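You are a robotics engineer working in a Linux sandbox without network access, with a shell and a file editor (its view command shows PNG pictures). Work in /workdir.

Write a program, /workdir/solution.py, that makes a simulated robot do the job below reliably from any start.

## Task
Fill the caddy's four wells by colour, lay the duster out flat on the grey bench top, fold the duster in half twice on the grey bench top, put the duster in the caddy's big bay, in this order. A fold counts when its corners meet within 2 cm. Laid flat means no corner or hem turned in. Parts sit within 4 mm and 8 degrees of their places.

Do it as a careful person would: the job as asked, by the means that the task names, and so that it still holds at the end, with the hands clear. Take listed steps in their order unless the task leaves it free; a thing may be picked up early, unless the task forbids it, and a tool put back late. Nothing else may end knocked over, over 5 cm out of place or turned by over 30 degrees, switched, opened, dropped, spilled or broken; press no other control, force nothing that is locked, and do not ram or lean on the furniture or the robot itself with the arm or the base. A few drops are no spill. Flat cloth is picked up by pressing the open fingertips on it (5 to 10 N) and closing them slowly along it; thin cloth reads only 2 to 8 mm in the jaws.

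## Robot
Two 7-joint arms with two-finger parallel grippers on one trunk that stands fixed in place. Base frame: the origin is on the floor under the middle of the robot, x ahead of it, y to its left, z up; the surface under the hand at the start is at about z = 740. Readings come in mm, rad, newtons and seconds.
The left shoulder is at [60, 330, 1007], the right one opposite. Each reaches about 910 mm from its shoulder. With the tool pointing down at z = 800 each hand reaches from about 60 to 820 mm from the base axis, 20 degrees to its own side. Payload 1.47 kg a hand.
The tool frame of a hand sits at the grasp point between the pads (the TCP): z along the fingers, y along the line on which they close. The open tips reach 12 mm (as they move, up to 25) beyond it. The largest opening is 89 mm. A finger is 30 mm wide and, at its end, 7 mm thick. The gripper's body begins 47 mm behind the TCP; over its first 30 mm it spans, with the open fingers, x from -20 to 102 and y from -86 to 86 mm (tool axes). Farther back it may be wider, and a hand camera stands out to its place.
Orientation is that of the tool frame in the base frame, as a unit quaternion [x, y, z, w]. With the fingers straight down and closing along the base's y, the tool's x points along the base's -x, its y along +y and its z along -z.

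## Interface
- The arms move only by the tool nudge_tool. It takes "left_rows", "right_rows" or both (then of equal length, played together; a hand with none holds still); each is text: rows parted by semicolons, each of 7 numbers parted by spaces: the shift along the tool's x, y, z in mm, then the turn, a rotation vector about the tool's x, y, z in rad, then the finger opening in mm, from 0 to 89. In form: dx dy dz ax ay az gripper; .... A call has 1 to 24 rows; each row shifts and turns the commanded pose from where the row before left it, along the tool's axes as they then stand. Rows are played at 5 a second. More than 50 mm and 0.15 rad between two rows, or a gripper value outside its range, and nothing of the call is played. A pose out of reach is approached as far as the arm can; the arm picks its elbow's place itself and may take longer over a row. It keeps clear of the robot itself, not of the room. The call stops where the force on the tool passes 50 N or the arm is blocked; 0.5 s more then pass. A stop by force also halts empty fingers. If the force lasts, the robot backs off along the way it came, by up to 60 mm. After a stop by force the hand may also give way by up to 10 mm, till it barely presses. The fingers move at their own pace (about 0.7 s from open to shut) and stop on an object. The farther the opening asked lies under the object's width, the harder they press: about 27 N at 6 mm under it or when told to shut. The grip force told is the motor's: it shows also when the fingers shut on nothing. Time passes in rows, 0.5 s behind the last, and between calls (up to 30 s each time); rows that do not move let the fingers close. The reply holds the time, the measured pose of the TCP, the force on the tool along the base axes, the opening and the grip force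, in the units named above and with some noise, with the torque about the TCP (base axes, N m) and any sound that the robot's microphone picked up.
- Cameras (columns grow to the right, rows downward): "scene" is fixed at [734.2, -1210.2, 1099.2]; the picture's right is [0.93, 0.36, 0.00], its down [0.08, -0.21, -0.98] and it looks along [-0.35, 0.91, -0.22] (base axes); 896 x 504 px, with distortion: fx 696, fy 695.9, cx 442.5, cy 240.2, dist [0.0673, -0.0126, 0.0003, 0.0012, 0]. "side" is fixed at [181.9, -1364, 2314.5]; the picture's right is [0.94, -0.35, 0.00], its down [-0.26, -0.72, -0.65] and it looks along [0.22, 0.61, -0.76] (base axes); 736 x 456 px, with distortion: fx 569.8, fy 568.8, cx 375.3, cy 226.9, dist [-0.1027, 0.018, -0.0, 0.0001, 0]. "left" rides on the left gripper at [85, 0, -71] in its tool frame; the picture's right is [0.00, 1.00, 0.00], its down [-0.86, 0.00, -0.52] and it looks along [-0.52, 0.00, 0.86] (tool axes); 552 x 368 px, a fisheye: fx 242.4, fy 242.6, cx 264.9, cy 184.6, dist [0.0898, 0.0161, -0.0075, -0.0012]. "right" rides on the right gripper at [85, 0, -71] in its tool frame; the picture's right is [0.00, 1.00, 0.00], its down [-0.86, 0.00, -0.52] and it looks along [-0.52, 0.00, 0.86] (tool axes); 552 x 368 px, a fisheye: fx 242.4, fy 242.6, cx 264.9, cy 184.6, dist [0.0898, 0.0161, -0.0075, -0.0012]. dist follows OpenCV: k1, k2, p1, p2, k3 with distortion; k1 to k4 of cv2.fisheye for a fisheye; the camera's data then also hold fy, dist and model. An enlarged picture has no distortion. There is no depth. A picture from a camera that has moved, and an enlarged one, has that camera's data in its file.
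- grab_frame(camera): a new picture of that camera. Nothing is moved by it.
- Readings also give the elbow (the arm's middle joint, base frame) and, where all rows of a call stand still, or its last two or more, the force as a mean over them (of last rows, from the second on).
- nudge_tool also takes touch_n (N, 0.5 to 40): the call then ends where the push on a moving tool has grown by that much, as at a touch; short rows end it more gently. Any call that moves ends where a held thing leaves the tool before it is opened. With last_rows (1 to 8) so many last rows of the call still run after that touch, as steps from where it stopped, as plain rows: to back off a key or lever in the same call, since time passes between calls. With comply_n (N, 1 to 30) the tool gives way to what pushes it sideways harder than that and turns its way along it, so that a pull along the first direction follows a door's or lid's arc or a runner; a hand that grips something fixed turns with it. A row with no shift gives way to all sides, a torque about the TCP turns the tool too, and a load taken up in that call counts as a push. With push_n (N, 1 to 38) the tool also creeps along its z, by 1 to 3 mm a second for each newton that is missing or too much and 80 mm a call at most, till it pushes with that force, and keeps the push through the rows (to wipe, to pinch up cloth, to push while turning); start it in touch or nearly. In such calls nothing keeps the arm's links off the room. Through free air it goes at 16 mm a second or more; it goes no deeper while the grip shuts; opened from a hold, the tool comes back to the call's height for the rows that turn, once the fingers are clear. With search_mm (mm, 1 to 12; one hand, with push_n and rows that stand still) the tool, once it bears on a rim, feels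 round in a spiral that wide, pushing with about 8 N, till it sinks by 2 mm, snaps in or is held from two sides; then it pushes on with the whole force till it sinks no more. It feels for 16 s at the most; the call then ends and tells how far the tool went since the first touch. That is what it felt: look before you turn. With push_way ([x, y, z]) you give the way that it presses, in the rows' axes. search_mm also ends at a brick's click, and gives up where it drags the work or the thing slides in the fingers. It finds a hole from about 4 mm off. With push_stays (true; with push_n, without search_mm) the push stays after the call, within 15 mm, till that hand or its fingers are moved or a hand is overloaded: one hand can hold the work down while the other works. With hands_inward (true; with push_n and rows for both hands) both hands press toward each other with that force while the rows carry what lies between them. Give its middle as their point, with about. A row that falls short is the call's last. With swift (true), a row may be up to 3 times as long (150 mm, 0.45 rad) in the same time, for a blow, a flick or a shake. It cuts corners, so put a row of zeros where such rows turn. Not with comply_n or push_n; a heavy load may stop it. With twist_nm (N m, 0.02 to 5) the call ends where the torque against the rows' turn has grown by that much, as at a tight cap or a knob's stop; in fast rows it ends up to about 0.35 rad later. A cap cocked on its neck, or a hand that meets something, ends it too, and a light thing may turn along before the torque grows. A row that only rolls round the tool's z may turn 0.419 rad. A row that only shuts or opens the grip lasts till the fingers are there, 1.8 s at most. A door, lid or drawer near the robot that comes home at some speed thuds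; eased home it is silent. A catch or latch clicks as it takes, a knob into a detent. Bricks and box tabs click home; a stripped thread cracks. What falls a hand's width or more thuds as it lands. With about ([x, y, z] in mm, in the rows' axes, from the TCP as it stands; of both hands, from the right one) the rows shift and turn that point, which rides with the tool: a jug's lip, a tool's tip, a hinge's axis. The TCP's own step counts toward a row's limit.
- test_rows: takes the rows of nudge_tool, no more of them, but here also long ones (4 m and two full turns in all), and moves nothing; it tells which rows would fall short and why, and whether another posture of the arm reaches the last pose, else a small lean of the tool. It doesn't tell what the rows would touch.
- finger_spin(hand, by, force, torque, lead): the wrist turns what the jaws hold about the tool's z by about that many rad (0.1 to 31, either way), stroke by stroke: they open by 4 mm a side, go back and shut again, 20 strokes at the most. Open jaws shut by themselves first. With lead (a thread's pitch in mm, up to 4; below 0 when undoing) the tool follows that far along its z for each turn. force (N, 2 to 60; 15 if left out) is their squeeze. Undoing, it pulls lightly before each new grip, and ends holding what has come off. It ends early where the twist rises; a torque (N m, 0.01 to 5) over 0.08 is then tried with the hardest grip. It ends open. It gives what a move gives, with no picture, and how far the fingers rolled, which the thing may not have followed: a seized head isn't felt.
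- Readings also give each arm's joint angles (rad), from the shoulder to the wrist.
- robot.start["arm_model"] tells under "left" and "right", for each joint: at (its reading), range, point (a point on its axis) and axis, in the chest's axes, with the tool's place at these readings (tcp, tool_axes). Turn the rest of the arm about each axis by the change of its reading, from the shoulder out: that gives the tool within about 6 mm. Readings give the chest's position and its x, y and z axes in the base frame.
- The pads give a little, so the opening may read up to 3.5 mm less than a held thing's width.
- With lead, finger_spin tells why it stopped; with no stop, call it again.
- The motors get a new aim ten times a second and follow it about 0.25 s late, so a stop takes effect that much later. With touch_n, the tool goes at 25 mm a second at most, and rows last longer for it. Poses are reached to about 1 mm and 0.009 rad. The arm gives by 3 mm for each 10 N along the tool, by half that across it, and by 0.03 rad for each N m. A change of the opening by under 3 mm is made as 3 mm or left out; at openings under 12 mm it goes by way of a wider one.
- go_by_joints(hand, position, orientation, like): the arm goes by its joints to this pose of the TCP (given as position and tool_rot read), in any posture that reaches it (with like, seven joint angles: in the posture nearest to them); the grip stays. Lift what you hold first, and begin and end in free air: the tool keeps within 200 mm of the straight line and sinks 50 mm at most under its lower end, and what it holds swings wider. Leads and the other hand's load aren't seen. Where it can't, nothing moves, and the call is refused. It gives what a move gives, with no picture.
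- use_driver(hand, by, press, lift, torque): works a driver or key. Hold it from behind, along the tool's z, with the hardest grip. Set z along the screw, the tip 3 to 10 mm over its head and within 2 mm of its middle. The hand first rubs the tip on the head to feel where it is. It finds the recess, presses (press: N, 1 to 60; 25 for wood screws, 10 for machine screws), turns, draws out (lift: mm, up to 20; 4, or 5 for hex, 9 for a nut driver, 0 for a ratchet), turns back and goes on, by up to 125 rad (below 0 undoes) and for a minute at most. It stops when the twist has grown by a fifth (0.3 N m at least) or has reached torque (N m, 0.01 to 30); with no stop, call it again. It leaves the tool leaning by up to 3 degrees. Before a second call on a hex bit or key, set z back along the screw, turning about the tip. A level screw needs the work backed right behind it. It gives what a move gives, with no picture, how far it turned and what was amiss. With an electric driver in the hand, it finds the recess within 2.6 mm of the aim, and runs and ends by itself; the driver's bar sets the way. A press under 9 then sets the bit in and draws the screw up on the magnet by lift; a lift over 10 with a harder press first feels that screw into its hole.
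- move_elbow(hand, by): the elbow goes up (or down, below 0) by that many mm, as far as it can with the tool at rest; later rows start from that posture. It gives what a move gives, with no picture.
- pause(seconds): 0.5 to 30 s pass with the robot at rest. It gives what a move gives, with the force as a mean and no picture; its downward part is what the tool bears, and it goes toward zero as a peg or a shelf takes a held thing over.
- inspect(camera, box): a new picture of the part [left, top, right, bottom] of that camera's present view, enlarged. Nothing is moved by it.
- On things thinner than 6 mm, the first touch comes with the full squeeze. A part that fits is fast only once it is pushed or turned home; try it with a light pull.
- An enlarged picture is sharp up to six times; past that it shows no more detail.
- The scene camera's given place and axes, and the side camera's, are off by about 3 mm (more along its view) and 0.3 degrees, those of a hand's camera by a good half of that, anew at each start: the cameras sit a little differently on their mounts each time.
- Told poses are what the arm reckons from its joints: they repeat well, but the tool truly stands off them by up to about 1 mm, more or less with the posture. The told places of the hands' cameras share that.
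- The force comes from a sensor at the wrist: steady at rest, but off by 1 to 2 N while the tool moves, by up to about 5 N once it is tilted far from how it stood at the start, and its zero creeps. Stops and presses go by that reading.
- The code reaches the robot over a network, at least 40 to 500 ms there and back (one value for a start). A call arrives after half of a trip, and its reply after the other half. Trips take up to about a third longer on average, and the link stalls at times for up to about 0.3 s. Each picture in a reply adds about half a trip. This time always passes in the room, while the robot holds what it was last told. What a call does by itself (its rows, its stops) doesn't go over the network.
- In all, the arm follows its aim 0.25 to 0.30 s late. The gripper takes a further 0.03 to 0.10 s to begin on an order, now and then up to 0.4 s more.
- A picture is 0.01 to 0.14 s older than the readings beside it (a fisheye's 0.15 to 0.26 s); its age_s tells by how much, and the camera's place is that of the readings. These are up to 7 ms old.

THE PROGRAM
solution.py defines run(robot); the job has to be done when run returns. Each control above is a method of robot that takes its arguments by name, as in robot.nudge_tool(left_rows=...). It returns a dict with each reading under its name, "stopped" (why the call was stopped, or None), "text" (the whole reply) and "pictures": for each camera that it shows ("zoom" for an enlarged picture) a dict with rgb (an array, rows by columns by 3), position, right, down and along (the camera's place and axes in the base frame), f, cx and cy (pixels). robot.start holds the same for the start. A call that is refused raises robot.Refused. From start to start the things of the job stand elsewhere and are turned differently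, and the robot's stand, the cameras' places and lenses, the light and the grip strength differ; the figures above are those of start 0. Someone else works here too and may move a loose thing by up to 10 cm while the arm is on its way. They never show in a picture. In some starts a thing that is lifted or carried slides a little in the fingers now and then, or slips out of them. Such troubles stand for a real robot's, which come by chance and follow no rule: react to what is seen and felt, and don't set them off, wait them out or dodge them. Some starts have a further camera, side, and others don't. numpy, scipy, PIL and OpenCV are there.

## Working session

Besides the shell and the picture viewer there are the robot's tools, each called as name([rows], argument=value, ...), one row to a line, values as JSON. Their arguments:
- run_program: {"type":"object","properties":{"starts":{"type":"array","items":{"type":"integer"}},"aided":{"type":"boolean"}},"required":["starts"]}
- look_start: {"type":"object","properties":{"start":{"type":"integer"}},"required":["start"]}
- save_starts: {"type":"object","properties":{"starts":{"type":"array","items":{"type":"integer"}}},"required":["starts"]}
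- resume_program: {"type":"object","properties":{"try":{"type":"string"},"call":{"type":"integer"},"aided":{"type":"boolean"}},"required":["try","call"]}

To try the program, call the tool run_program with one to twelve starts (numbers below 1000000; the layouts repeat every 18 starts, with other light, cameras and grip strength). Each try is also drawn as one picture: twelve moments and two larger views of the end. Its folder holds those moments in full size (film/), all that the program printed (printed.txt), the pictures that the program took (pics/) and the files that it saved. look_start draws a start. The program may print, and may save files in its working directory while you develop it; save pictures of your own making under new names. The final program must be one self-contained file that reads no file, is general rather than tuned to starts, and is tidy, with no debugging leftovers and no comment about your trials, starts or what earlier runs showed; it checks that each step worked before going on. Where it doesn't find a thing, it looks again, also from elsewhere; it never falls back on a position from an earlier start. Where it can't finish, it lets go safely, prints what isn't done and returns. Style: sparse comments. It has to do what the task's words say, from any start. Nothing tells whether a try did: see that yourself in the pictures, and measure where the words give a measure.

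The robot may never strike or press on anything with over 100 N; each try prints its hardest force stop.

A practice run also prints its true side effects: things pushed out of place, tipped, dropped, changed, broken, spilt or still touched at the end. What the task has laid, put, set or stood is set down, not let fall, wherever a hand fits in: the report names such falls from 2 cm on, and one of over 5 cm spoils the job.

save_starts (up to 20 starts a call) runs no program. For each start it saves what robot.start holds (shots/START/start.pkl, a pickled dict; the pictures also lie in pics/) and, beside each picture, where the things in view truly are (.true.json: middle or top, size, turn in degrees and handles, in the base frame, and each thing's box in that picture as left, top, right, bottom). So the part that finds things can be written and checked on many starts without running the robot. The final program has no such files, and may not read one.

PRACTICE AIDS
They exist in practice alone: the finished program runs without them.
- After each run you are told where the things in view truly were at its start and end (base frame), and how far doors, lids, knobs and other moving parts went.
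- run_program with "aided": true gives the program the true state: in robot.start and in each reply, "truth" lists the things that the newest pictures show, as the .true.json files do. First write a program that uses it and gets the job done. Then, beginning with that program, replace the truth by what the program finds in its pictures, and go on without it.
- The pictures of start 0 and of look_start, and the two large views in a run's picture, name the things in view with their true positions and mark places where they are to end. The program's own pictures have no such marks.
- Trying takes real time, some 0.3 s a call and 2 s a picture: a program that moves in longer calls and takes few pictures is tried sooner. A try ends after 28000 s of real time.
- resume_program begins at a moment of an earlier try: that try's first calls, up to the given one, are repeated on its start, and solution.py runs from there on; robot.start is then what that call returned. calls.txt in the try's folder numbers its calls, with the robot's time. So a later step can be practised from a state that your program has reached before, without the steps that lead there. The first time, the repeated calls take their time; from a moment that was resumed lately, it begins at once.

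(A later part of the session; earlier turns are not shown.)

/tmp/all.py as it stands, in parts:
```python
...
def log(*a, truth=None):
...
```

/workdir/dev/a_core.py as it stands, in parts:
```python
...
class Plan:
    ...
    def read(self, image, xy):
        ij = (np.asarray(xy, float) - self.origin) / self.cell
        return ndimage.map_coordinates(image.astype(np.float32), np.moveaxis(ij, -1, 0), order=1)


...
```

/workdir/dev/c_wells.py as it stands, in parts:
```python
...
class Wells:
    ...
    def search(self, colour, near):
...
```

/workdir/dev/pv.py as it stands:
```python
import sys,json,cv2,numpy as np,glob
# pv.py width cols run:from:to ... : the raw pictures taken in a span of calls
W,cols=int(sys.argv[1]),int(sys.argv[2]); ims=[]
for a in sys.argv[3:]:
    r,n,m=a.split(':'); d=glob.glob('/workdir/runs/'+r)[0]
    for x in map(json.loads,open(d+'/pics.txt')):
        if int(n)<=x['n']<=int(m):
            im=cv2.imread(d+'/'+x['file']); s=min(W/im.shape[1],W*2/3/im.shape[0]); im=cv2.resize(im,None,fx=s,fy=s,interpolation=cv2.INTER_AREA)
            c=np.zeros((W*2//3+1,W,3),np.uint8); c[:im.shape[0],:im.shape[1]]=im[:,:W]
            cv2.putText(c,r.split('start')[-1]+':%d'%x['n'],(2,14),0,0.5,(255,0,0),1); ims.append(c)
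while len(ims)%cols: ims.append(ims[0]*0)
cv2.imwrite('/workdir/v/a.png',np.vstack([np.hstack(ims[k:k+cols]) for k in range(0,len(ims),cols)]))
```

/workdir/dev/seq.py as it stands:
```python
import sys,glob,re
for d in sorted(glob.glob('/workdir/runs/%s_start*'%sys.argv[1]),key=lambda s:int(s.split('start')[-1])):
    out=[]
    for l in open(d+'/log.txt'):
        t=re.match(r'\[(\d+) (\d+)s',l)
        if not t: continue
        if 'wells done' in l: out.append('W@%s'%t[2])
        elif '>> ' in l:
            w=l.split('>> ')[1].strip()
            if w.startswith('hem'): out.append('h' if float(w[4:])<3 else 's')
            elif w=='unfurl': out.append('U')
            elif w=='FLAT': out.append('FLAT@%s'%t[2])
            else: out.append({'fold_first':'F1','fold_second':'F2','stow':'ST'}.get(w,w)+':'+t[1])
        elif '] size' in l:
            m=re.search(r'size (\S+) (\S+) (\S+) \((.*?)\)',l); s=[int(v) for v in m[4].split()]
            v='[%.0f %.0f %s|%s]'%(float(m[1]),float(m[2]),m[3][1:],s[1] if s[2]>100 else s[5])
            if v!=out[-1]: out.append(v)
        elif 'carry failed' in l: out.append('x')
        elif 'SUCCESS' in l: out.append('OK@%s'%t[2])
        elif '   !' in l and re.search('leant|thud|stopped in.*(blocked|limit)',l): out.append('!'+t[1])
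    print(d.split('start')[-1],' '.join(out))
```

View /workdir/v/a.png

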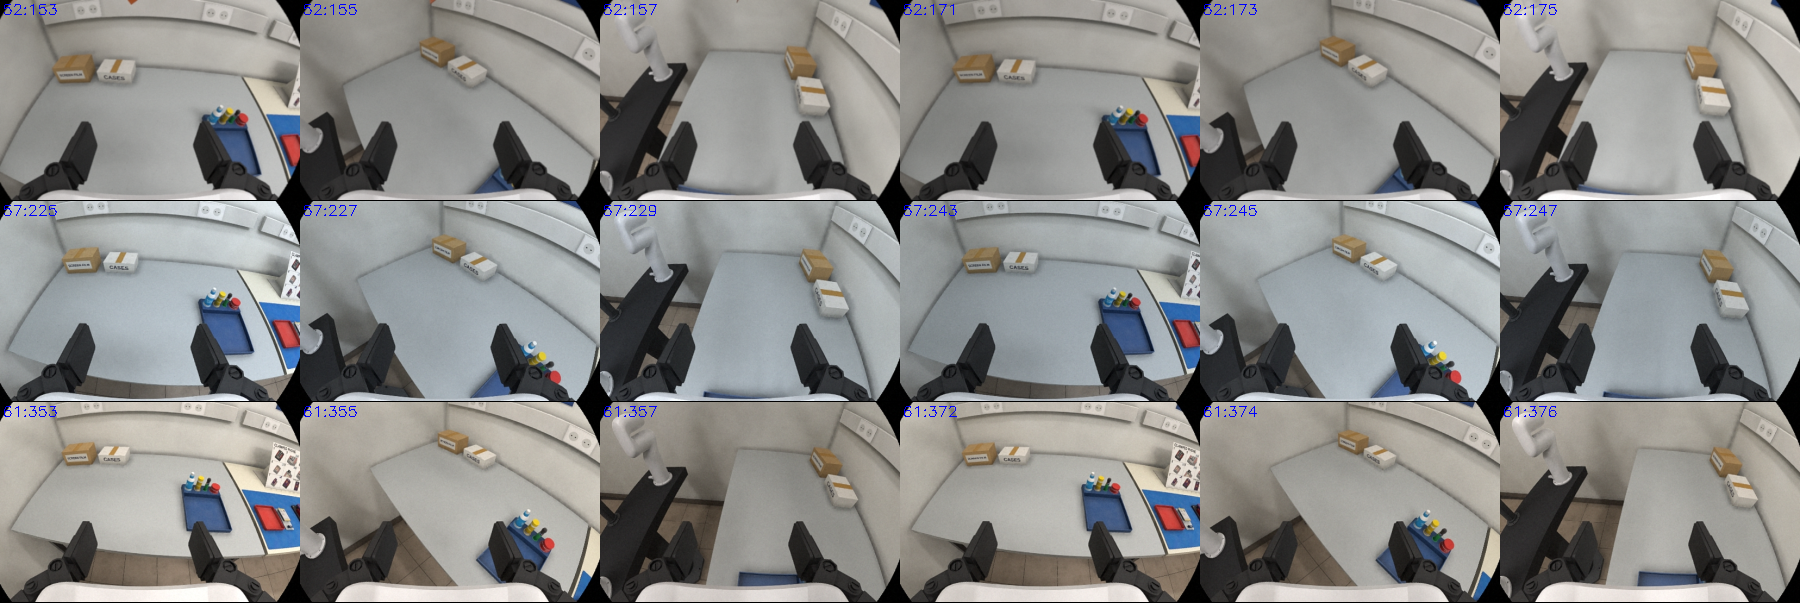

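```bash
cd /workdir; python3 - <<'EOF'
import cv2,glob,numpy as np,os
ims=[]
for s,lo,hi in ((62,94,135),(55,99,215),(52,233,272)):
    for f in sorted(glob.glob('runs/055_start%d/v*.png'%s),key=lambda f:int(os.path.basename(f)[1:].split('_')[0])):
        n=int(os.path.basename(f).split('_')[1].split('.')[0])
        if lo<=n<=hi and 'reach' not in f:
            a=cv2.imread(f); a=cv2.resize(a,None,fx=230/a.shape[0],fy=230/a.shape[0],interpolation=cv2.INTER_AREA)
            cv2.putText(a,'%d:%d'%(s,n),(2,14),0,0.5,(255,0,0),1); ims.append(a)
rows=[];cur=[]
for a in ims:
    if sum(b.shape[1] for b in cur)+a.shape[1]>1800: rows.append(np.hstack(cur));cur=[]
    cur.append(a)
rows.append(np.hstack(cur))
cv2.imwrite('v/a.png',np.vstack([np.pad(r,((0,0),(0,1800-r.shape[1]),(0,0))) for r in rows]))
EOF
```

```text
(no output)
```

View /workdir/v/a.png

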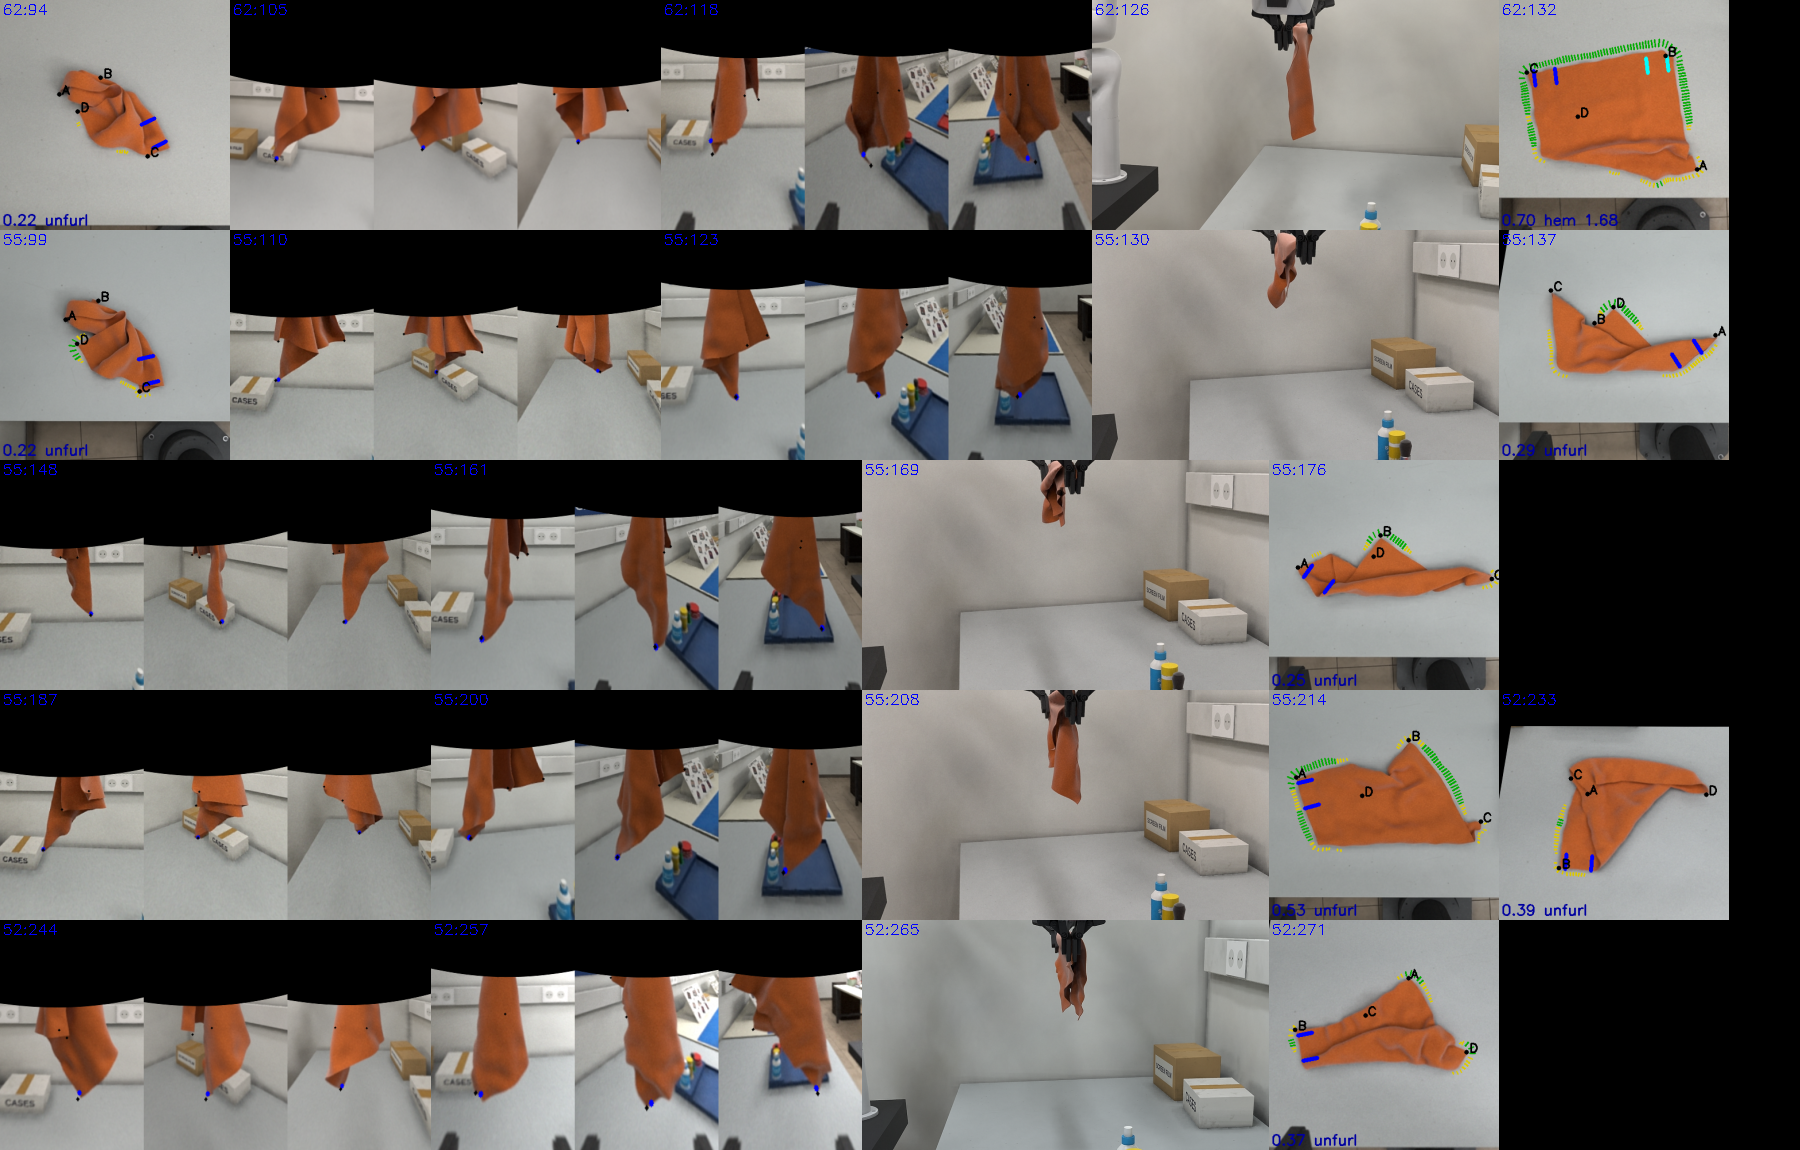

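```bash
cd /workdir; cat > dev/hang.py <<'EOF'
import sys,glob,re,numpy as np
for d in sorted(sum([glob.glob('/workdir/runs/%s_start*'%a) for a in sys.argv[1:]],[])):
    cur=None
    L=open(d+'/log.txt').read().split('\n')
    for l in L:
        if '] >> ' in l:
            if cur and len(cur)>1: print(' '.join(cur), '->', l.split('>> ')[1][:9])
            cur=[d.split('start')[-1]+':'+l.split()[0][1:]] if 'unfurl' in l else None
        elif cur is not None:
            if '] tip' in l:
                C=np.array([[float(v) for v in c.split(',')] for c in l.split('TRUE ')[1].split()[:4]])
                cur.append('['+' '.join('%d'%v for v in 1340-C[:,2])+']')
            elif '] pinched' in l: cur.append(re.search(r'pinched \(?([\d.]+)',l)[1][:-1])
            elif '] taut' in l: cur.append('T'+l.split()[5])
EOF
python3 dev/hang.py 055 | cut -c1-170
```

```text
51:93 4.0 [291 202 24 175] 2.4 [7 199 325 214] 2.4 T218.5 -> unfurl
51:132 10. [223 3 229 342] 1.3 [168 311 218 -14] 0.0 [168 311 218 -14] 2.4 T276.3 -> unfurl
51:184 3.5 [159 297 216 57] 2.9 [189 -10 205 321] 2.4 T267.1 -> hem 1.74
51:280 4.0 [-7 -4 259 264] 2.9 [208 215 -14 -17] -> unfurl
51:312 4.5 [205 265 183 94] 1.6 [150 -6 225 310] [150 -6 225 310] 0.0 [150 -6 225 310] 1.9 T259.4 -> hem 1.32
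52:95 8.8 [12 6 206 148] 4.0 [271 185 9 66] 2.9 T252.2 -> hem 1.63
52:146 6.8 -> unfurl
52:164 7.5 -> unfurl
52:182 8.1 [139 92 177 226] 2.0 [203 332 220 -6] 3.6 [208 332 219 -6] 3.2 T234.9 -> unfurl
52:233 2.9 [225 13 217 334] 2.0 [120 303 220 14] 2.9 T336.2 -> unfurl
52:271 4.8 [203 5 220 337] 11. [203 5 220 336] 1.6 [142 270 194 -1] 2.9 T240.1 -> unfurl
52:322 3.6 [6 265 273 194] 2.9 [212 95 -1 178] -> unfurl
52:354 4.4 [150 215 134 -6] 2.3 [185 -17 197 306] 2.3 T314.3 -> unfurl
52:392 4.0 [197 300 211 5] 2.3 [181 8 195 281] 2.3 T290.4 -> unfurl
52:430 9.2 [261 267 42 84] 4.0 [0 4 219 168] 2.9 T257.3 -> out of ti
53:93 4.9 [330 211 22 206] 1.9 [8 189 263 211] 3.4 T304.6 -> unfurl
53:131 10. [377 254 -16 223] 2.3 [14 167 301 139] 2.3 T253.7 -> unfurl
53:169 7.6 [366 240 27 233] 2.3 [8 142 298 125] 1.5 T294.5 -> hem 1.25
54:110 1.9 [310 238 3 185] 2.2 [-6 148 300 174] 2.2 T302.9 -> hem 2.39
54:238 4.1 [48 65 263 245] 1.5 [202 321 207 -38] 0.0 [202 321 207 -38] 2.2 T280.4 -> hem 1.58
55:99 5.1 [322 218 31 199] 1.6 [10 206 344 195] 3.5 T302.9 -> unfurl
55:137 4.5 [6 184 297 183] 1.9 [304 175 -10 184] 3.5 T296.0 -> unfurl
55:176 2.4 [17 226 325 185] 2.9 [301 160 -4 184] 2.4 T300.8 -> unfurl
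55:214 7.2 [29 224 338 218] 1.9 [311 159 -8 176] 2.4 T307.4 -> unfurl
55:252 2.4 [31 202 315 195] 2.4 [306 167 -1 185] 2.9 T310.7 -> hem 2.27
56:93 6.8 [330 214 18 200] 2.3 [9 159 214 219] 2.3 T268.4 -> unfurl
56:132 11. [356 218 -7 251] 2.3 [-14 175 304 178] 2.3 T318.5 -> hem 2.18
57:112 5.2 [276 251 82 120] 2.4 [11 179 308 192] 0.0 [11 180 308 192] 0.0 [11 179 308 192] 2.4 T263.0 -> hem 1.05
57:218 8.0 -> unfurl
57:236 8.4 -> unfurl
57:254 4.8 [36 176 302 195] 2.8 [315 175 -22 182] 4.0 [317 174 -22 181] 3.2 T292.8 -> unfurl
57:304 10. [336 258 43 203] 2.0 [16 220 325 170] 0.0 [16 220 325 170] 3.6 T256.6 -> unfurl
57:354 2.0 [-8 246 342 196] 1.6 [299 142 0 162] 2.4 T225.1 -> hem 1.56
58:94 3.2 [320 245 -28 170] 1.6 [2 212 323 182] 0.0 [2 212 323 182] 2.0 T318.1 -> hem 2.30
58:195 10. [371 263 -5 217] 2.0 [10 225 318 178] 2.0 T156.9 -> hem 2.32
58:275 2.8 [153 265 190 28] 2.0 [228 9 147 302] 2.4 T298.7 -> hem 1.74
59:95 3.1 [306 221 23 173] 2.3 [-5 188 345 210] 0.0 [-5 188 345 210] 2.3 T240.6 -> hem 4.24
60:93 9.2 [266 191 34 98] 2.0 [13 235 320 190] 0.0 [13 235 320 190] 0.0 [13 235 320 190] 0.0 -> unfurl
60:155 5.3 [265 367 220 1] 2.0 [225 3 177 322] 0.0 [225 3 177 322] 2.0 T277.4 -> hem 1.25
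60:277 9.9 [371 252 -14 216] 1.7 [-4 175 306 148] 2.3 T307.6 -> unfurl
60:315 7.9 [-10 216 344 241] 1.7 [307 182 -6 188] 11. [307 182 -6 188] 10. [307 181 -6 188] 10. -> unfurl
60:377 5.0 [148 180 198 -23] 2.6 [203 24 225 331] 0.0 [203 24 225 331] 2.3 T256.2 -> hem 1.40
60:442 5.0 [216 14 224 315] 2.6 [209 338 199 6] 0.0 [209 338 199 6] 0.0 [209 338 199 6] 0.0 -> out of ti
61:101 3.6 [302 210 30 136] 2.4 [14 190 351 225] 0.0 [14 190 351 225] 2.4 T277.9 -> hem 1.96
61:251 4.0 [124 270 270 103] 2.9 [195 19 0 199] 0.0 [195 19 0 199] 0.0 [195 19 0 199] 2.4 T221.2 -> unfurl
61:314 6.5 [224 27 -4 220] 4.0 [8 186 204 13] -> unfurl
61:346 7.6 -> unfurl
61:365 8.8 -> unfurl
61:384 8.4 -> unfurl
61:403 7.9 -> unfurl
61:422 5.2 [180 -10 218 292] 1.9 [219 294 143 -8] 0.0 [219 294 143 -8] 2.9 T281.8 -> out of ti
62:94 3.2 [313 209 16 178] 1.9 [-1 187 290 199] 2.6 T288.5 -> hem 1.68
```

```bash
cd /workdir; python3 dev/hang.py 035 | cut -c1-150; python3 dev/seq.py 035 | sed 's/\[[^]]*\]//g' | cut -c1-150
```

```text
39:99 1.6 [292 291 89 100] 1.6 [-41 -10 225 198] 9.6 [-41 -10 227 200] 9.2 [-41 -10 227 199] 5.2 T239.4 -> unfurl
39:161 6.4 [67 59 286 287] 0.0 [68 59 289 289] 1.6 -> unfurl
39:194 7.2 [179 125 33 -20] 2.0 [-12 219 330 194] 2.0 T241.3 -> unfurl
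39:233 8.0 [214 -4 270 363] 0.0 [212 -4 270 364] 0.0 -> unfurl
39:270 6.4 [214 25 178 279] 2.0 [179 315 235 8] 0.0 [179 314 235 8] 2.4 T277.4 -> hem 1.02
40:180 8.5 -> unfurl
40:197 5.2 [143 239 233 59] 1.5 [168 -21 180 304] 2.0 T233.6 -> unfurl
40:236 10. [225 318 183 25] 2.5 [155 -1 178 284] 2.5 T269.8 -> hem 2.15
40:333 6.8 -> unfurl
40:356 5.5 [202 198 76 90] 2.5 [-1 -7 177 177] -> unfurl
40:387 6.5 [77 60 -7 194] 2.5 [186 312 156 -2] 2.8 T228.4 -> out of ti
41:91 3.6 [303 210 32 169] 2.7 [-4 204 346 212] 3.2 T285.9 -> unfurl
41:133 7.7 [19 228 349 224] 2.4 [288 140 18 157] 3.2 T240.0 -> unfurl
41:171 3.6 [337 204 46 223] 2.7 [-2 176 297 151] 10. [-3 178 296 151] 2.0 T312.8 -> hem 0.98
41:249 4.4 [252 133 22 162] 3.2 [3 156 309 184] 0.0 [3 155 309 184] 2.4 T294.0 -> hem 2.36
41:355 2.7 [20 192 329 227] 1.2 [302 180 -14 157] 2.0 T308.0 -> out of ti
42:95 7.1 [279 207 35 97] 3.2 [17 177 306 194] 2.4 T246.0 -> hem 1.86
42:207 8.3 [106 272 296 131] 2.4 [300 139 22 230] 3.2 T247.4 -> unfurl
42:246 8.0 [19 206 320 204] 1.5 [313 180 -10 186] 2.7 T290.2 -> hem 1.53
42:338 11. [373 272 0 216] 2.0 [11 204 296 147] 2.4 T259.9 -> out of ti
43:108 4.0 [317 212 29 177] 1.6 [28 240 311 177] 4.0 [28 240 320 180] 3.2 T264.7 -> hem 1.48
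43:213 2.4 [140 330 291 68] 2.4 [180 -36 -25 236] 2.4 T285.7 -> hem 1.48
43:273 4.0 [343 250 -10 201] 2.4 [-13 194 290 160] 2.4 T298.5 -> hem 1.88
43:353 3.2 [214 348 242 17] 2.0 [137 29 242 298] 2.4 T281.2 -> out of ti
44:99 5.9 [306 209 6 167] 2.3 [7 193 345 213] 2.9 T302.0 -> unfurl
44:141 5.9 [29 195 351 287] 2.3 [296 164 -30 151] 2.9 T271.6 -> hem 1.83
44:223 7.6 [23 141 310 200] 1.6 [320 168 5 202] 2.0 T239.7 -> hem 1.63
44:319 6.8 [113 277 237 25] 2.0 [239 20 151 317] 2.3 T365.3 -> out of ti
45:107 6.8 [310 204 28 175] 2.4 -> unfurl
45:128 11. [284 154 38 239] 2.0 [12 186 209 235] 10. [12 186 210 238] 0.0 [12 186 210 238] 3.6 T232.0 -> unfurl
45:190 4.4 [209 201 200 -3] 3.2 [166 -37 -23 231] -> unfurl
45:224 9.6 [141 18 252 315] 2.0 [201 336 236 -5] 0.0 [200 336 236 -6] 2.0 T231.9 -> unfurl
45:276 4.4 [-6 260 365 207] 10. [-6 260 366 207] 3.2 [296 173 22 120] 2.0 T297.1 -> hem 1.39
46:127 8.0 -> unfurl
46:143 4.0 [298 229 40 180] 2.4 [2 210 334 186] 2.4 T318.4 -> hem 2.08
47:117 9.1 [331 217 33 208] 1.9 [12 147 273 218] 0.0 [12 147 272 218] 0.0 [12 147 272 218] 4.0 T244.7 -> hem 0.99
47:264 3.5 [160 307 220 14] 1.6 [176 -38 191 298] 0.0 [177 -38 191 299] 2.9 T310.1 -> unfurl
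47:315 6.7 [25 -12 144 169] 1.9 [213 289 163 -13] 2.4 T261.3 -> hem 1.58
48:95 4.1 [26 136 213 116] 1.5 [304 180 -1 185] 3.2 T246.2 -> unfurl
48:134 2.7 [20 134 322 208] 2.4 [321 183 -1 193] 2.4 T277.1 -> hem 1.05
48:292 6.8 [27 27 45 224] 1.5 [159 284 187 1] 4.1 [160 284 190 1] 3.6 T232.5 -> unfurl
48:343 10. [193 28 217 311] 1.5 [168 297 195 -10] 0.0 [168 297 195 -10] 2.4 T278.2 -> out of ti
49:160 6.0 [336 207 27 207] 1.2 [-7 180 293 187] 2.0 T247.9 -> hem 1.86
49:241 10. [159 333 287 32] 1.2 [188 -29 196 320] 2.0 T305.8 -> hem 1.95
49:335 10. -> unfurl
49:357 8.0 -> out of ti
50:95 3.7 [301 205 29 174] 2.1 [1 190 331 201] 1.6 -> unfurl
50:132 3.9 [122 65 210 169] 2.1 [326 219 13 172] 3.7 [327 220 13 174] 3.7 T268.9 -> unfurl
50:183 6.0 [358 271 15 209] 2.1 [1 168 301 187] 2.1 T321.9 -> hem 1.66
50:265 3.9 [52 285 267 35] 0.0 [44 289 270 31] 2.1 [222 16 262 368] 2.8 T328.5 -> unfurl
50:316 11. [215 333 220 21] 1.6 [215 8 149 300] 2.1 T315.4 -> out of ti
39 W@124 U U x U U U !279 h h s h h s out of time:390
40 W@250 U U U h FLAT@521 F1:304  F2:316  ST:331  U U U out of time:426
41 W@136 U U U h h x x U h FLAT@682 F1:328  F2:340  h U out of time:396
42 W@136 U h s FLAT@319 F1:178  F2:190  ST:205  U U h s h h U out of time:378
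43 W@149 U h s FLAT@344 F1:199  F2:211  U h h U h FLAT@696 F1:339  F2:351  U out of time:393
44 W@145 U U h FLAT@396 F1:209  F2:221  U h FLAT@590 F1:289  F2:301  ST:317  U out of time:360
45 W@185 U x U U U U h out of time:341
46 W@172 U U h FLAT@347 F1:216  F2:228  U
47 W@157 U h h s s FLAT@430 F1:250  F2:262  U x U h s s out of time:395
48 W@144 U U h h s s s FLAT@518 F1:257  F2:269  !270 !271 !273 ST:286  U !290 U U out of time:394
49 W@229 U h FLAT@368 F1:227  F2:239  U h FLAT@579 F1:306  F2:318  ST:333  U U out of time:373
50 W@142 U x U U h FLAT@496 F1:251  F2:263  U U out of time:359
```

```bash
cd /workdir; f(){ awk -v a=$2 -v b=$3 '{n=substr($1,2)+0} n>=a&&n<=b' runs/055_start$1/log.txt | sed 's/ [0-9]*w\]/]/' | cut -c1-190; }; f 58 172 194 | grep -v '>>'; f 54 208 236 | grep "edge\|size"; f 51 264 279 | grep "edge\|size";  grep -h -i "front" runs/055_start5[1-8]/log.txt | cut -c1-100; sed -n 196,232p dev/b_see.py; grep -n "def locate_front" -A22 dev/*.py | grep -v old | cut -d- -f3- | head -30
```

```text
[172 389s] size 148.3 299.5 0.98 (5 9 287 292 295 300) | TRUE 579,-61,744 582,-53,744 584,239,743 583,234,741 0.52
[172 389s] edge [ 4.1 11.5] -89.8
[174 394s] astray 0.00
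[175 397s] touch left [510.9  89.9] 89.8 0 -2.90
[179 407s] size 149.4 291.8 0.98 (6 9 285 290 291 296) | TRUE 364,4,729 369,2,736 660,11,743 654,12,741 0.5
[179 407s] edge [ 8.5 -0.4] -1.74
[181 411s] astray 0.00
[182 414s] touch left [511.8  78. ] 1.74 0 -2.80
[186 421s] size 147.2 284.3 0.96 (6 14 274 279 281 285) | TRUE 371,6,714 365,4,727 650,6,743 644,7,741 0.5
[186 421s] edge [19.5 -0.7] -0.35
[188 425s] astray 0.00
[189 428s] touch left [513.7  77.7] 0.35 0 -2.70
[193 435s] size 147.7 255.5 0.98 (5 9 256 258 261 263) | TRUE 373,6,693 369,4,701 629,5,743 624,6,741 0.46
[208 436s] size 148.3 301.4 0.97 (5 17 291 295 296 301) | TRUE 583,237,757 581,233,741 575,-63,741 577,-58,742 0.51
[208 436s] edge [102.1  60.9] -88.4
[215 452s] size 147.7 295.5 0.98 (7 17 289 292 294 297) | TRUE 558,-38,757 554,-36,741 262,-45,732 265,-46,738 0.51
[215 452s] edge [ 5.3 -1.2] -1.50
[222 464s] size 148.1 289.4 0.96 (8 17 285 286 290 291) | TRUE 552,-41,757 549,-38,741 264,-40,718 264,-41,726 0.5
[222 464s] edge [8.5 0.5] -0.14
[229 475s] size 147.0 281.8 0.96 (7 17 280 280 285 285) | TRUE 546,-41,757 543,-38,741 265,-40,712 264,-41,719 0.49
[229 475s] edge [13.6  0.2] -0.14
[236 486s] size 147.0 258.6 0.98 (9 17 260 264 267 270) | TRUE 534,-42,757 530,-39,741 274,-40,695 269,-41,703 0.47
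[264 584s] size 149.3 298.4 0.99 (4 14 287 289 297 299) | TRUE 601,239,742 602,229,752 603,-60,744 602,-58,741 0.49
[264 584s] edge [-24.4 -13.4] -89.8
[271 600s] size 149.9 295.5 0.96 (3 14 285 287 295 297) | TRUE 709,41,742 699,39,752 413,24,733 415,25,731 0.5
[271 600s] edge [9.3 0.5] -2.61
[278 612s] size 149.4 276.1 0.97 (2 14 273 275 281 283) | TRUE 699,34,742 689,34,752 417,30,715 419,30,714 0.49
    window = thing.window(pic, 10)
    navy = np.median(pic['rgb'][window][pic['masks']['navy'][window]], 0)
    unlike = np.linalg.norm(pic['rgb'] - navy, axis=2) / norm(navy)
    return find_arc(pic, unlike, thing.foot, thing.radius, facing, 7)


def bare_bench(pic, plan):
    """Where a picture shows the bench's plain grey top."""
    _, sat, val = pic['hsv']
    grey = plan.take(pic, val * (sat < 0.1))
    return grey > 0.72 * np.median(grey[grey > 0.45])


def find_front_edge(pic, near):
    """x of the bench's front edge: a long step in colour, on the robot's side of a place, with bare bench beyond it."""
    plan = Plan(near - (220, 0), (220, 260), 2.0, 0)
    colour = np.log(plan.take(pic, pic['rgb']) + 8)
    step = np.abs(np.roll(colour, 2, 0) - np.roll(colour, -2, 0)).max(2)
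    beyond = np.roll(ndimage.minimum_filter1d(bare_bench(pic, plan), 21, 0), -14, 0)
    support = ((step > 0.1) & beyond).mean(1)[3:-25]
    if support.max() < 0.25:
        return None
    return plan.xy[3 + np.flatnonzero(support > 0.7 * support.max())[-1], 0, 0]
dev/c_wells.py:84:    def locate_front(self):
        for y in (200, 320, 80):
            self.front = find_front_edge(self.survey(vec(self.bay[0] - 130, self.bay[1] + y)), self.bay + (0, y))
            if self.front is not None:
                return
        raise GiveUp("the bench's edge was not found")

    def from_caddy(self, xy):
        """Distance to the caddy's outer wall, below zero inside it."""
        d = np.asarray(xy) - (self.bay + 32 * self.ahead)
        return np.maximum(abs(d @ self.ahead) - 130, abs(d @ perp(self.ahead)) - 100)

    def in_bay(self, xy):
        """Distance to the big bay's walls, below zero outside it."""
        d = np.asarray(xy) - self.bay
        return 96 - np.maximum(abs(d @ self.ahead), abs(d @ perp(self.ahead)))

    def level(self, xy):
        return CADDY_FLOOR * (self.from_caddy(xy) < 0)

    def resting(self, xy, height):
        return at(xy, height + self.level(xy))
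```

```bash
cd /workdir; f(){ awk -v a=$2 -v b=$3 '{n=substr($1,2)+0} n>=a&&n<=b' runs/055_start$1/log.txt | sed 's/ [0-9]*w\]/]/' | cut -c1-190; }; f 55 429 447 | grep -v '>>'; echo; f 61 217 250 | grep -v '>>'; echo; for s in 53 56 59; do grep -h "edge\|pinched [0-9]\|size" runs/055_start$s/log.txt | tail -12 | sed 's/ [0-9]*s [0-9]*w\]/]/' | cut -c1-150; done; python3 dev/pv.py 400 4 055_start55:436:449 055_start61:231:249
```

```text
[429 1024s] size 149.0 299.9 0.98 (4 16 285 288 296 299) | TRUE 578,-2,743 577,1,741 581,297,741 583,286,752 0.51
[429 1024s] edge [47.1 84.9] -88.3
[431 1028s] astray 0.00
[432 1031s] touch left [506.  147.5] 88.3 0 -2.70
[435 1040s] straighten left (0.27 -0.52 0.46 2.15 0.02 1.23 0.70) (0.88 -0.45 0.00 2.14 -0.25 1.26 0.94)
[437 1042s] size 148.9 296.7 0.98 (2 17 283 285 295 297) | TRUE 319,-19,736 321,-18,735 615,-1,741 603,-4,752 0.51
[437 1042s] edge [ 2.7 -1.9] -2.19
[440 1046s] astray 0.00
[442 1051s] pinched 11.2 [333.4  55.9] | TRUE 313,-17,743 317,-15,740 614,-1,741 602,-4,752 0.51
[447 1065s] size 162.3 206.0 0.79 (10 10 17 169 178 181) | TRUE 611,-1,751 436,-31,741 614,-1,741 602,-4,752 0.32

[217 421s] size 148.7 152.3 0.98 (5 6 6 8 10 12) | TRUE 768,198,743 761,195,742 760,189,741 761,192,746 0.27
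[217 421s] edge [140.6 114.4] 136.5
[219 425s] astray 0.00
[220 428s] touch left [696.  131.1] -68.3 0 -0.30
[225 440s] size 149.6 150.6 0.99 (5 6 6 8 9 11) | TRUE 458,19,741 465,16,740 469,20,739 466,18,744 0.26
[225 440s] edge [8.  7.7] 0.94
[227 443s] astray 270.0
[228 445s] touch left [565.1  24.4] -0.47 0 -0.30
[232 451s] size 150.6 150.9 0.99 (6 7 8 8 10 12) | TRUE 451,10,738 458,7,738 463,11,736 460,9,743 0.27
[232 451s] edge [0.7 1.1] -0.53
[235 457s] standing ((green [ 0.6 -1.1] 0.61) (red [-0.3  0.8] 0.90) (blue [ 1.1 -1. ] 0.65) (yellow [0.8 0.3] 0.86))
[238 461s] astray 0.00
[240 466s] pinched 10.8 [488.7  17.1] | TRUE 477,10,754 478,7,753 478,11,753 463,8,772 0.27
[242 471s] hang | TRUE 756,-165,989 759,-166,987 756,-163,989 747,-176,1006 0.11
[244 477s] down | TRUE 635,-287,773 641,-279,747 638,-286,745 626,-298,790 0.28
[247 485s] straighten right (-2.12 0.10 2.39 1.81 -0.17 1.10 0.32) (0.24 -0.07 -0.00 1.81 -0.08 1.09 0.26)
[249 488s] size 164.4 167.2 0.91 (8 9 26 31 34 38) | TRUE 617,-309,745 641,-279,746 638,-286,745 626,-309,747 0.29

[306] size 148.5 304.7 0.96 (7 22 273 280 291 298) | TRUE 581,239,751 577,-52,748 577,-59,750 572,221,742 0.5
[306] edge [ 2.3 11.5] 89.4
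[313] size 149.1 303.6 0.96 (6 22 271 277 291 297) | TRUE 368,154,748 658,135,747 664,135,749 387,144,743 0.5
[313] edge [ 3.8 -0.9] 2.59
[318] pinched 2.70 [385.5  84.7] | TRUE 372,153,757 657,135,748 663,135,750 383,142,745 0.5
[323] size 151.5 153.4 0.97 (4 5 8 10 11 15) | TRUE 666,140,744 659,137,743 664,136,744 656,131,750 0.26
[323] edge [140.5  65.3] 138.6
[331] size 151.7 152.7 0.98 (5 5 8 12 13 15) | TRUE 357,10,739 364,7,736 361,11,737 370,11,746 0.27
[331] edge [-0.2 -1.1] 0.79
[339] pinched 4.60 [384.4   9.9] | TRUE 361,12,778 371,7,763 368,12,767 374,12,764 0.25
[348] size 151.0 151.3 0.98 (5 11 11 13 13 14) | TRUE 510,-355,758 516,-351,746 511,-349,747 514,-345,757 0.26
[198] size 151.2 304.6 0.97 (10 13 283 292 295 304) | TRUE 576,-54,742 580,-45,745 584,250,743 581,238,741 0.52
[198] edge [97.4 67.5] -89.2
[205] size 150.5 302.0 0.98 (11 13 279 288 291 300) | TRUE 270,-45,739 279,-48,745 570,-36,744 558,-33,742 0.51
[205] edge [ 3.9 -0.5] -2.35
[210] pinched 2.90 [288.4  25.4] | TRUE 264,-41,747 273,-46,753 566,-36,744 554,-34,742 0.5
[215] size 151.6 151.8 0.98 (5 8 10 12 16 20) | TRUE 572,-32,751 571,-33,743 567,-36,743 555,-34,741 0.26
[215] edge [139.8  19.7] -137.7
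[224] size 150.9 152.7 0.98 (5 9 11 13 16 20) | TRUE 256,13,749 256,14,740 257,19,740 268,25,739 0.27
[224] edge [-1.4 -0.6] -0.52
[232] pinched 4.70 [286.1  13.7] | TRUE 265,15,775 265,15,772 268,19,767 275,27,758 0.26
[241] size 150.0 151.5 0.98 (3 6 7 12 14 16) | TRUE 409,-302,754 409,-303,748 410,-300,747 407,-289,745 0.24
[189] size 148.5 298.5 0.99 (3 6 290 292 294 296) | TRUE 581,252,741 581,-42,744 583,-44,746 582,248,745 0.52
[189] edge [-4.5 19.7] -89.8
[196] size 149.7 299.5 0.97 (3 6 288 289 293 294) | TRUE 665,11,741 372,2,744 371,0,746 660,10,745 0.51
[196] edge [-0.3 -3.5] -1.67
[201] pinched 2.70 [383.4  73.6] | TRUE 665,11,741 370,4,746 369,0,748 660,10,745 0.5
[206] size 150.4 150.8 0.98 (2 4 4 13 13 16) | TRUE 665,11,741 651,14,748 663,11,745 662,10,743 0.26
[206] edge [133.   66.5] -136.9
[215] size 149.8 150.6 0.98 (4 5 9 13 14 18) | TRUE 353,13,733 364,20,746 353,14,742 354,15,738 0.26
[215] edge [-2.4 -2.4] 0.15
[223] pinched 5.10 [384.2  11.7] | TRUE 376,13,757 367,21,773 361,14,776 363,15,772 0.25
[232] size 149.2 149.4 0.99 (1 2 3 13 13 14) | TRUE 506,-303,745 506,-291,752 506,-303,748 505,-303,747 0.26
```

View /workdir/v/a.png

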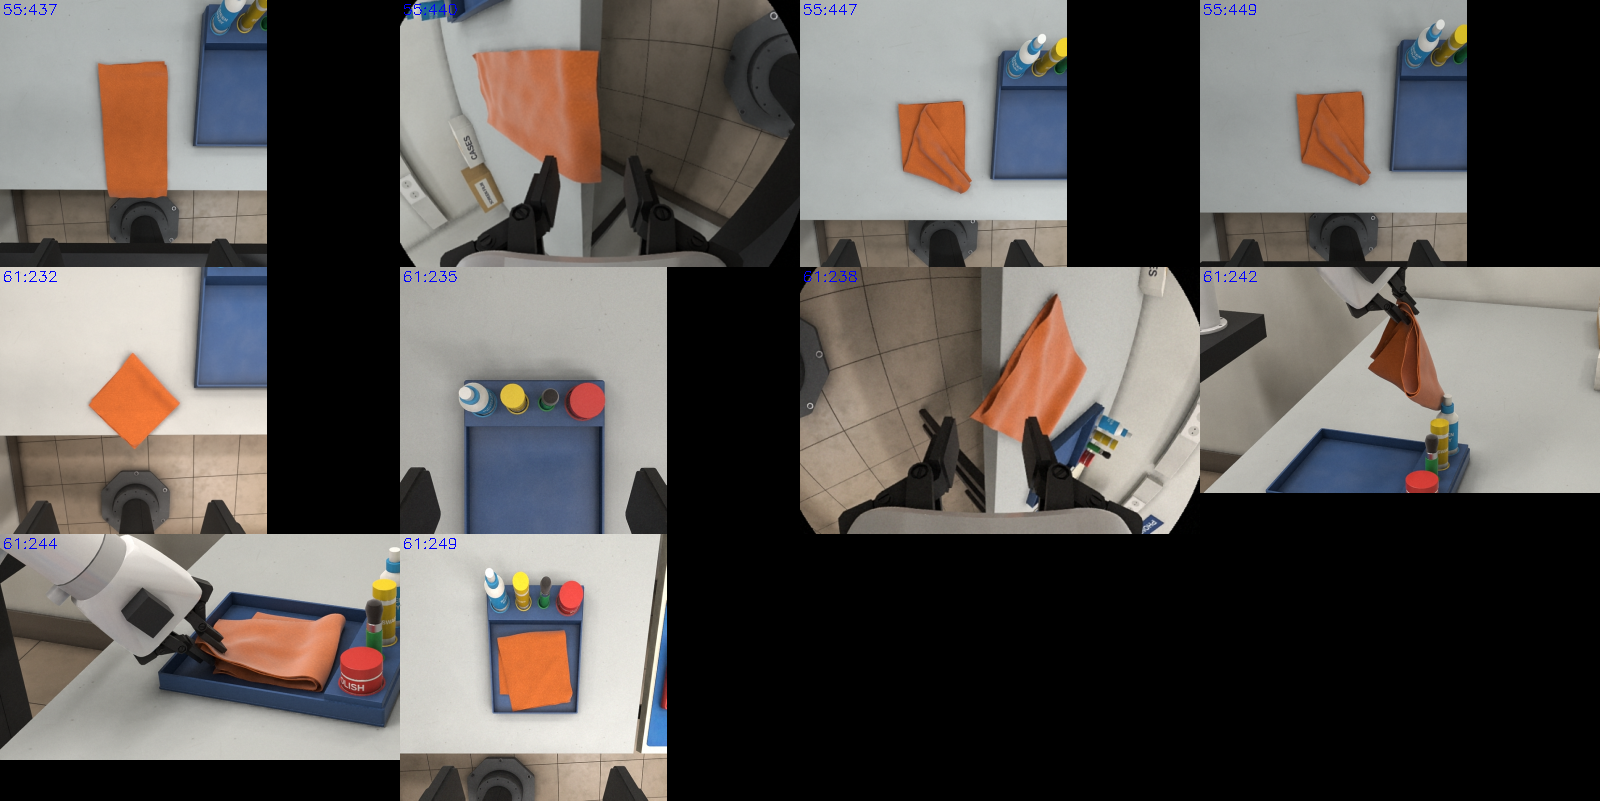

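```bash
cd /workdir/dev; cat x0.py q.py x8.py mk.sh dv.sh; sed -n 1,83p c_wells.py; grep -h "^\[14[0-6] " ../runs/055_start62/log.txt | cut -c1-150; sed -n 143,148p ../runs/055_start62/calls.txt | cut -c1-120
```

```text
def setup(robot):
    rig = _DBG['rig'] = Rig(Spy(robot))
    rig.opening = {h: min(89, rig.width(h)) for h in HANDS}
    rig.robot.grab_frame(camera='scene')
    T = _DBG['truth']
    bx, by = T['grey bench top']['top'][:2]
    b = Bench(rig)
    top = max([T[n]['centre'][1] for n in ('polish jar', 'dust brush', 'swab tube', 'screen spray') if n in T] + [-999])
    b.bay, b.ahead, b.front, b.caddy_side = vec(bx - 147, by - 345), vec(1, 0), bx - 340, max(by - 245, top + 25)
    b.wells = {c: b.bay + (130, y) for c, y in zip(THINGS, (-66.5, -16.5, 24.5, 72.4))}
    d = Duster(rig, b)
    d.near = vec(*T['duster']['centre'][:2])
    return rig, d


def corners(rig, h='left'):
    rig.robot.grab_frame(camera=h)
    return np.array(_DBG['truth']['duster']['own_corners'])


def pop():
    import json
    q = json.load(open('/workdir/dev/queue.json'))
    v = q.pop(0)
    json.dump(q, open('/workdir/dev/queue.json', 'w'))
    log('VAR', v)
    return v


def true_corners():
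    return np.array(_DBG['truth']['duster']['own_corners'])


def keep(pic):
    _DBG['k'] = _DBG.get('k', 0) + 1
    cv2.imwrite('v%02d_%d_keep.png' % (_DBG['k'], _DBG['n']), pic['rgb'][..., ::-1])


def run(robot):
    rig, d = setup(robot)
    d.bench.review = lambda: []
    VAR.update(pop())
    d.look()
    n = d.folds()
    if n == 0:
        n = d.advance(d.fold_first, 0) and d.folds()
    if n == 1:
        n = d.advance(d.fold_second, 1) and d.folds()
    if n == 2:
        d.advance(d.stow, 2)
        d.folds()
        d.in_bay()
#!/bin/bash
cd /workdir/dev; cat "$@" > /workdir/solution.py; python3 -m py_compile /workdir/solution.py && date
cd /workdir/dev; ./mk.sh a_core.py dbg.py b_see.py c_wells.py d_outline.py e_cloth.py f_main.py g_dev.py; python3 lint.py


# ---------------------------------------------------------------- the bench

class Bench:
    """What is known of the bench: its front edge and the caddy."""

    def __init__(self, rig):
        self.rig = rig
        self.wells, self.filled = {}, set()
        self.ahead = self.bay = self.front = self.caddy_side = None

    def survey(self, xy, h='right'):
        """A wide picture straight down."""
        R = tool(0, 31)
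        self.rig.make_way(h)
        self.rig.move({h: (self.rig.within_reach(h, at(xy, 340), R), R)}, step=48)
        return self.rig.picture(h)

    def find_caddy(self, guesses):
        """Looks at each likely place from above, till the row of wells shows, by their rings or by what stands in them."""
        rig = self.rig
        for guess in guesses:
            R = tool(0, 31)
            rig.move({'right': (rig.within_reach('right', rig.over('right', guess + (45, 0), 260, R), R), R)})
            pic = rig.close_up('right', disc(guess + (40, 0), 160, CADDY_TOP))
            rings = {c: find_ring(pic, c, guess, 160) for c in THINGS if c not in self.filled}
            rings = {c: xy for c, (xy, share) in rings.items() if share > 0.5}
            if self.set_wells({**rings, **self.standing(pic)}, guess):
                return True
        return False

    def standing(self, pic):
        seen = {c: find_standing(pic, c, self, self.seated(c)) for c in self.filled}
        log('standing', [(c, v[0].xy - self.wells[c], v[1]) for c, v in seen.items()])
        return {c: thing.xy for c, (thing, score) in seen.items() if score > 0.4}

    def set_wells(self, rings, middle):
        known = self.wells
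        if len(rings) < 2 or len(rings) < len(THINGS) and not known:
            return False
        if known:
            pairs = list(itertools.combinations(rings, 2))
            if max(abs(norm(rings[a] - rings[b]) - norm(known[a] - known[b])) for a, b in pairs) > 8:
                return False
            a, b = max(pairs, key=lambda v: norm(known[v[0]] - known[v[1]]))
            M = turn(UP, heading(rings[b] - rings[a]) - heading(known[b] - known[a]))[:2, :2]
            rings = {c: rings.get(c, rings[a] + M @ (known[c] - known[a])) for c in known}
        ends = max(itertools.combinations(rings.values(), 2), key=lambda e: norm(e[0] - e[1]))
        ahead, centre = perp(unit(ends[1] - ends[0])), (ends[0] + ends[1]) / 2
        if abs(norm(ends[1] - ends[0]) - 140) > 25 or max(abs((xy - centre) @ ahead) for xy in rings.values()) > 4:
            return False
        self.ahead = ahead * np.sign((centre - middle) @ ahead)
        self.wells = rings
        self.bay = centre - 130 * self.ahead + 3 * unit(rings['red'] - rings['blue'])
        self.caddy_side = self.bay[1] + 100 * abs(self.ahead[0]) + max(162 * self.ahead[1], -98 * self.ahead[1])
        return True

    def shift(self, by):
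        self.wells = {c: xy + by for c, xy in self.wells.items()}
        self.bay, self.caddy_side = self.bay + by, self.caddy_side + by[1]

    def locate(self):
        for y in (-250, -450, -50, 150):
            if self.find_caddy(caddy_candidates(self.survey(vec(490, y)))):
                return
        raise GiveUp('the caddy was not found')

    def review(self):
        """Follows the filled caddy, should it have been moved. Returns the colours that do not stand in their wells."""
        rig, R = self.rig, tool(0, 31)
        rig.make_way('right')
        for offset in ((95, 0), (40, 50), (40, -50)):
            p = rig.over('right', self.bay + offset, 280, R)
            rig.move({'right': (rig.within_reach('right', p, R), R, 89)}, step=48, rest=2)
            seen = self.standing(rig.close_up('right', disc(self.bay + 130 * self.ahead, 170, CADDY_TOP)))
            if len(seen) > 2 and max(norm(seen[c] - self.wells[c]) for c in seen) > 5:
                self.set_wells(seen, np.mean(list(seen.values()), 0) - self.ahead)
            astray = [c for c in THINGS if c not in seen or norm(seen[c] - self.wells[c]) > 8]
            if not astray:
                break
        return astray

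[145 309s 903w] flat? 0.94 [290. 293. 286. 288.] [13.  6.  5.  0.] 76.5 (1.00 0.63 0.30 0.07) | TRUE 446,-19,741 725,11,741 729,280,746 440,274,741 0.
[145 309s 903w]   side -88.1 4.53 True 3.58
[145 309s 903w]   side 2.50 0.14 True 3.37
[145 309s 903w]   side 92.9 0 False 4.44
[145 309s 903w]   side -178.2 3.00 True 4.12
[145 309s 904w] >> hem 4.12
143 304.6 s nudge_tool
144 309.1 s nudge_tool
145 309.6 s inspect
146 315.0 s nudge_tool
147 317.5 s nudge_tool
148 319.9 s nudge_tool
```

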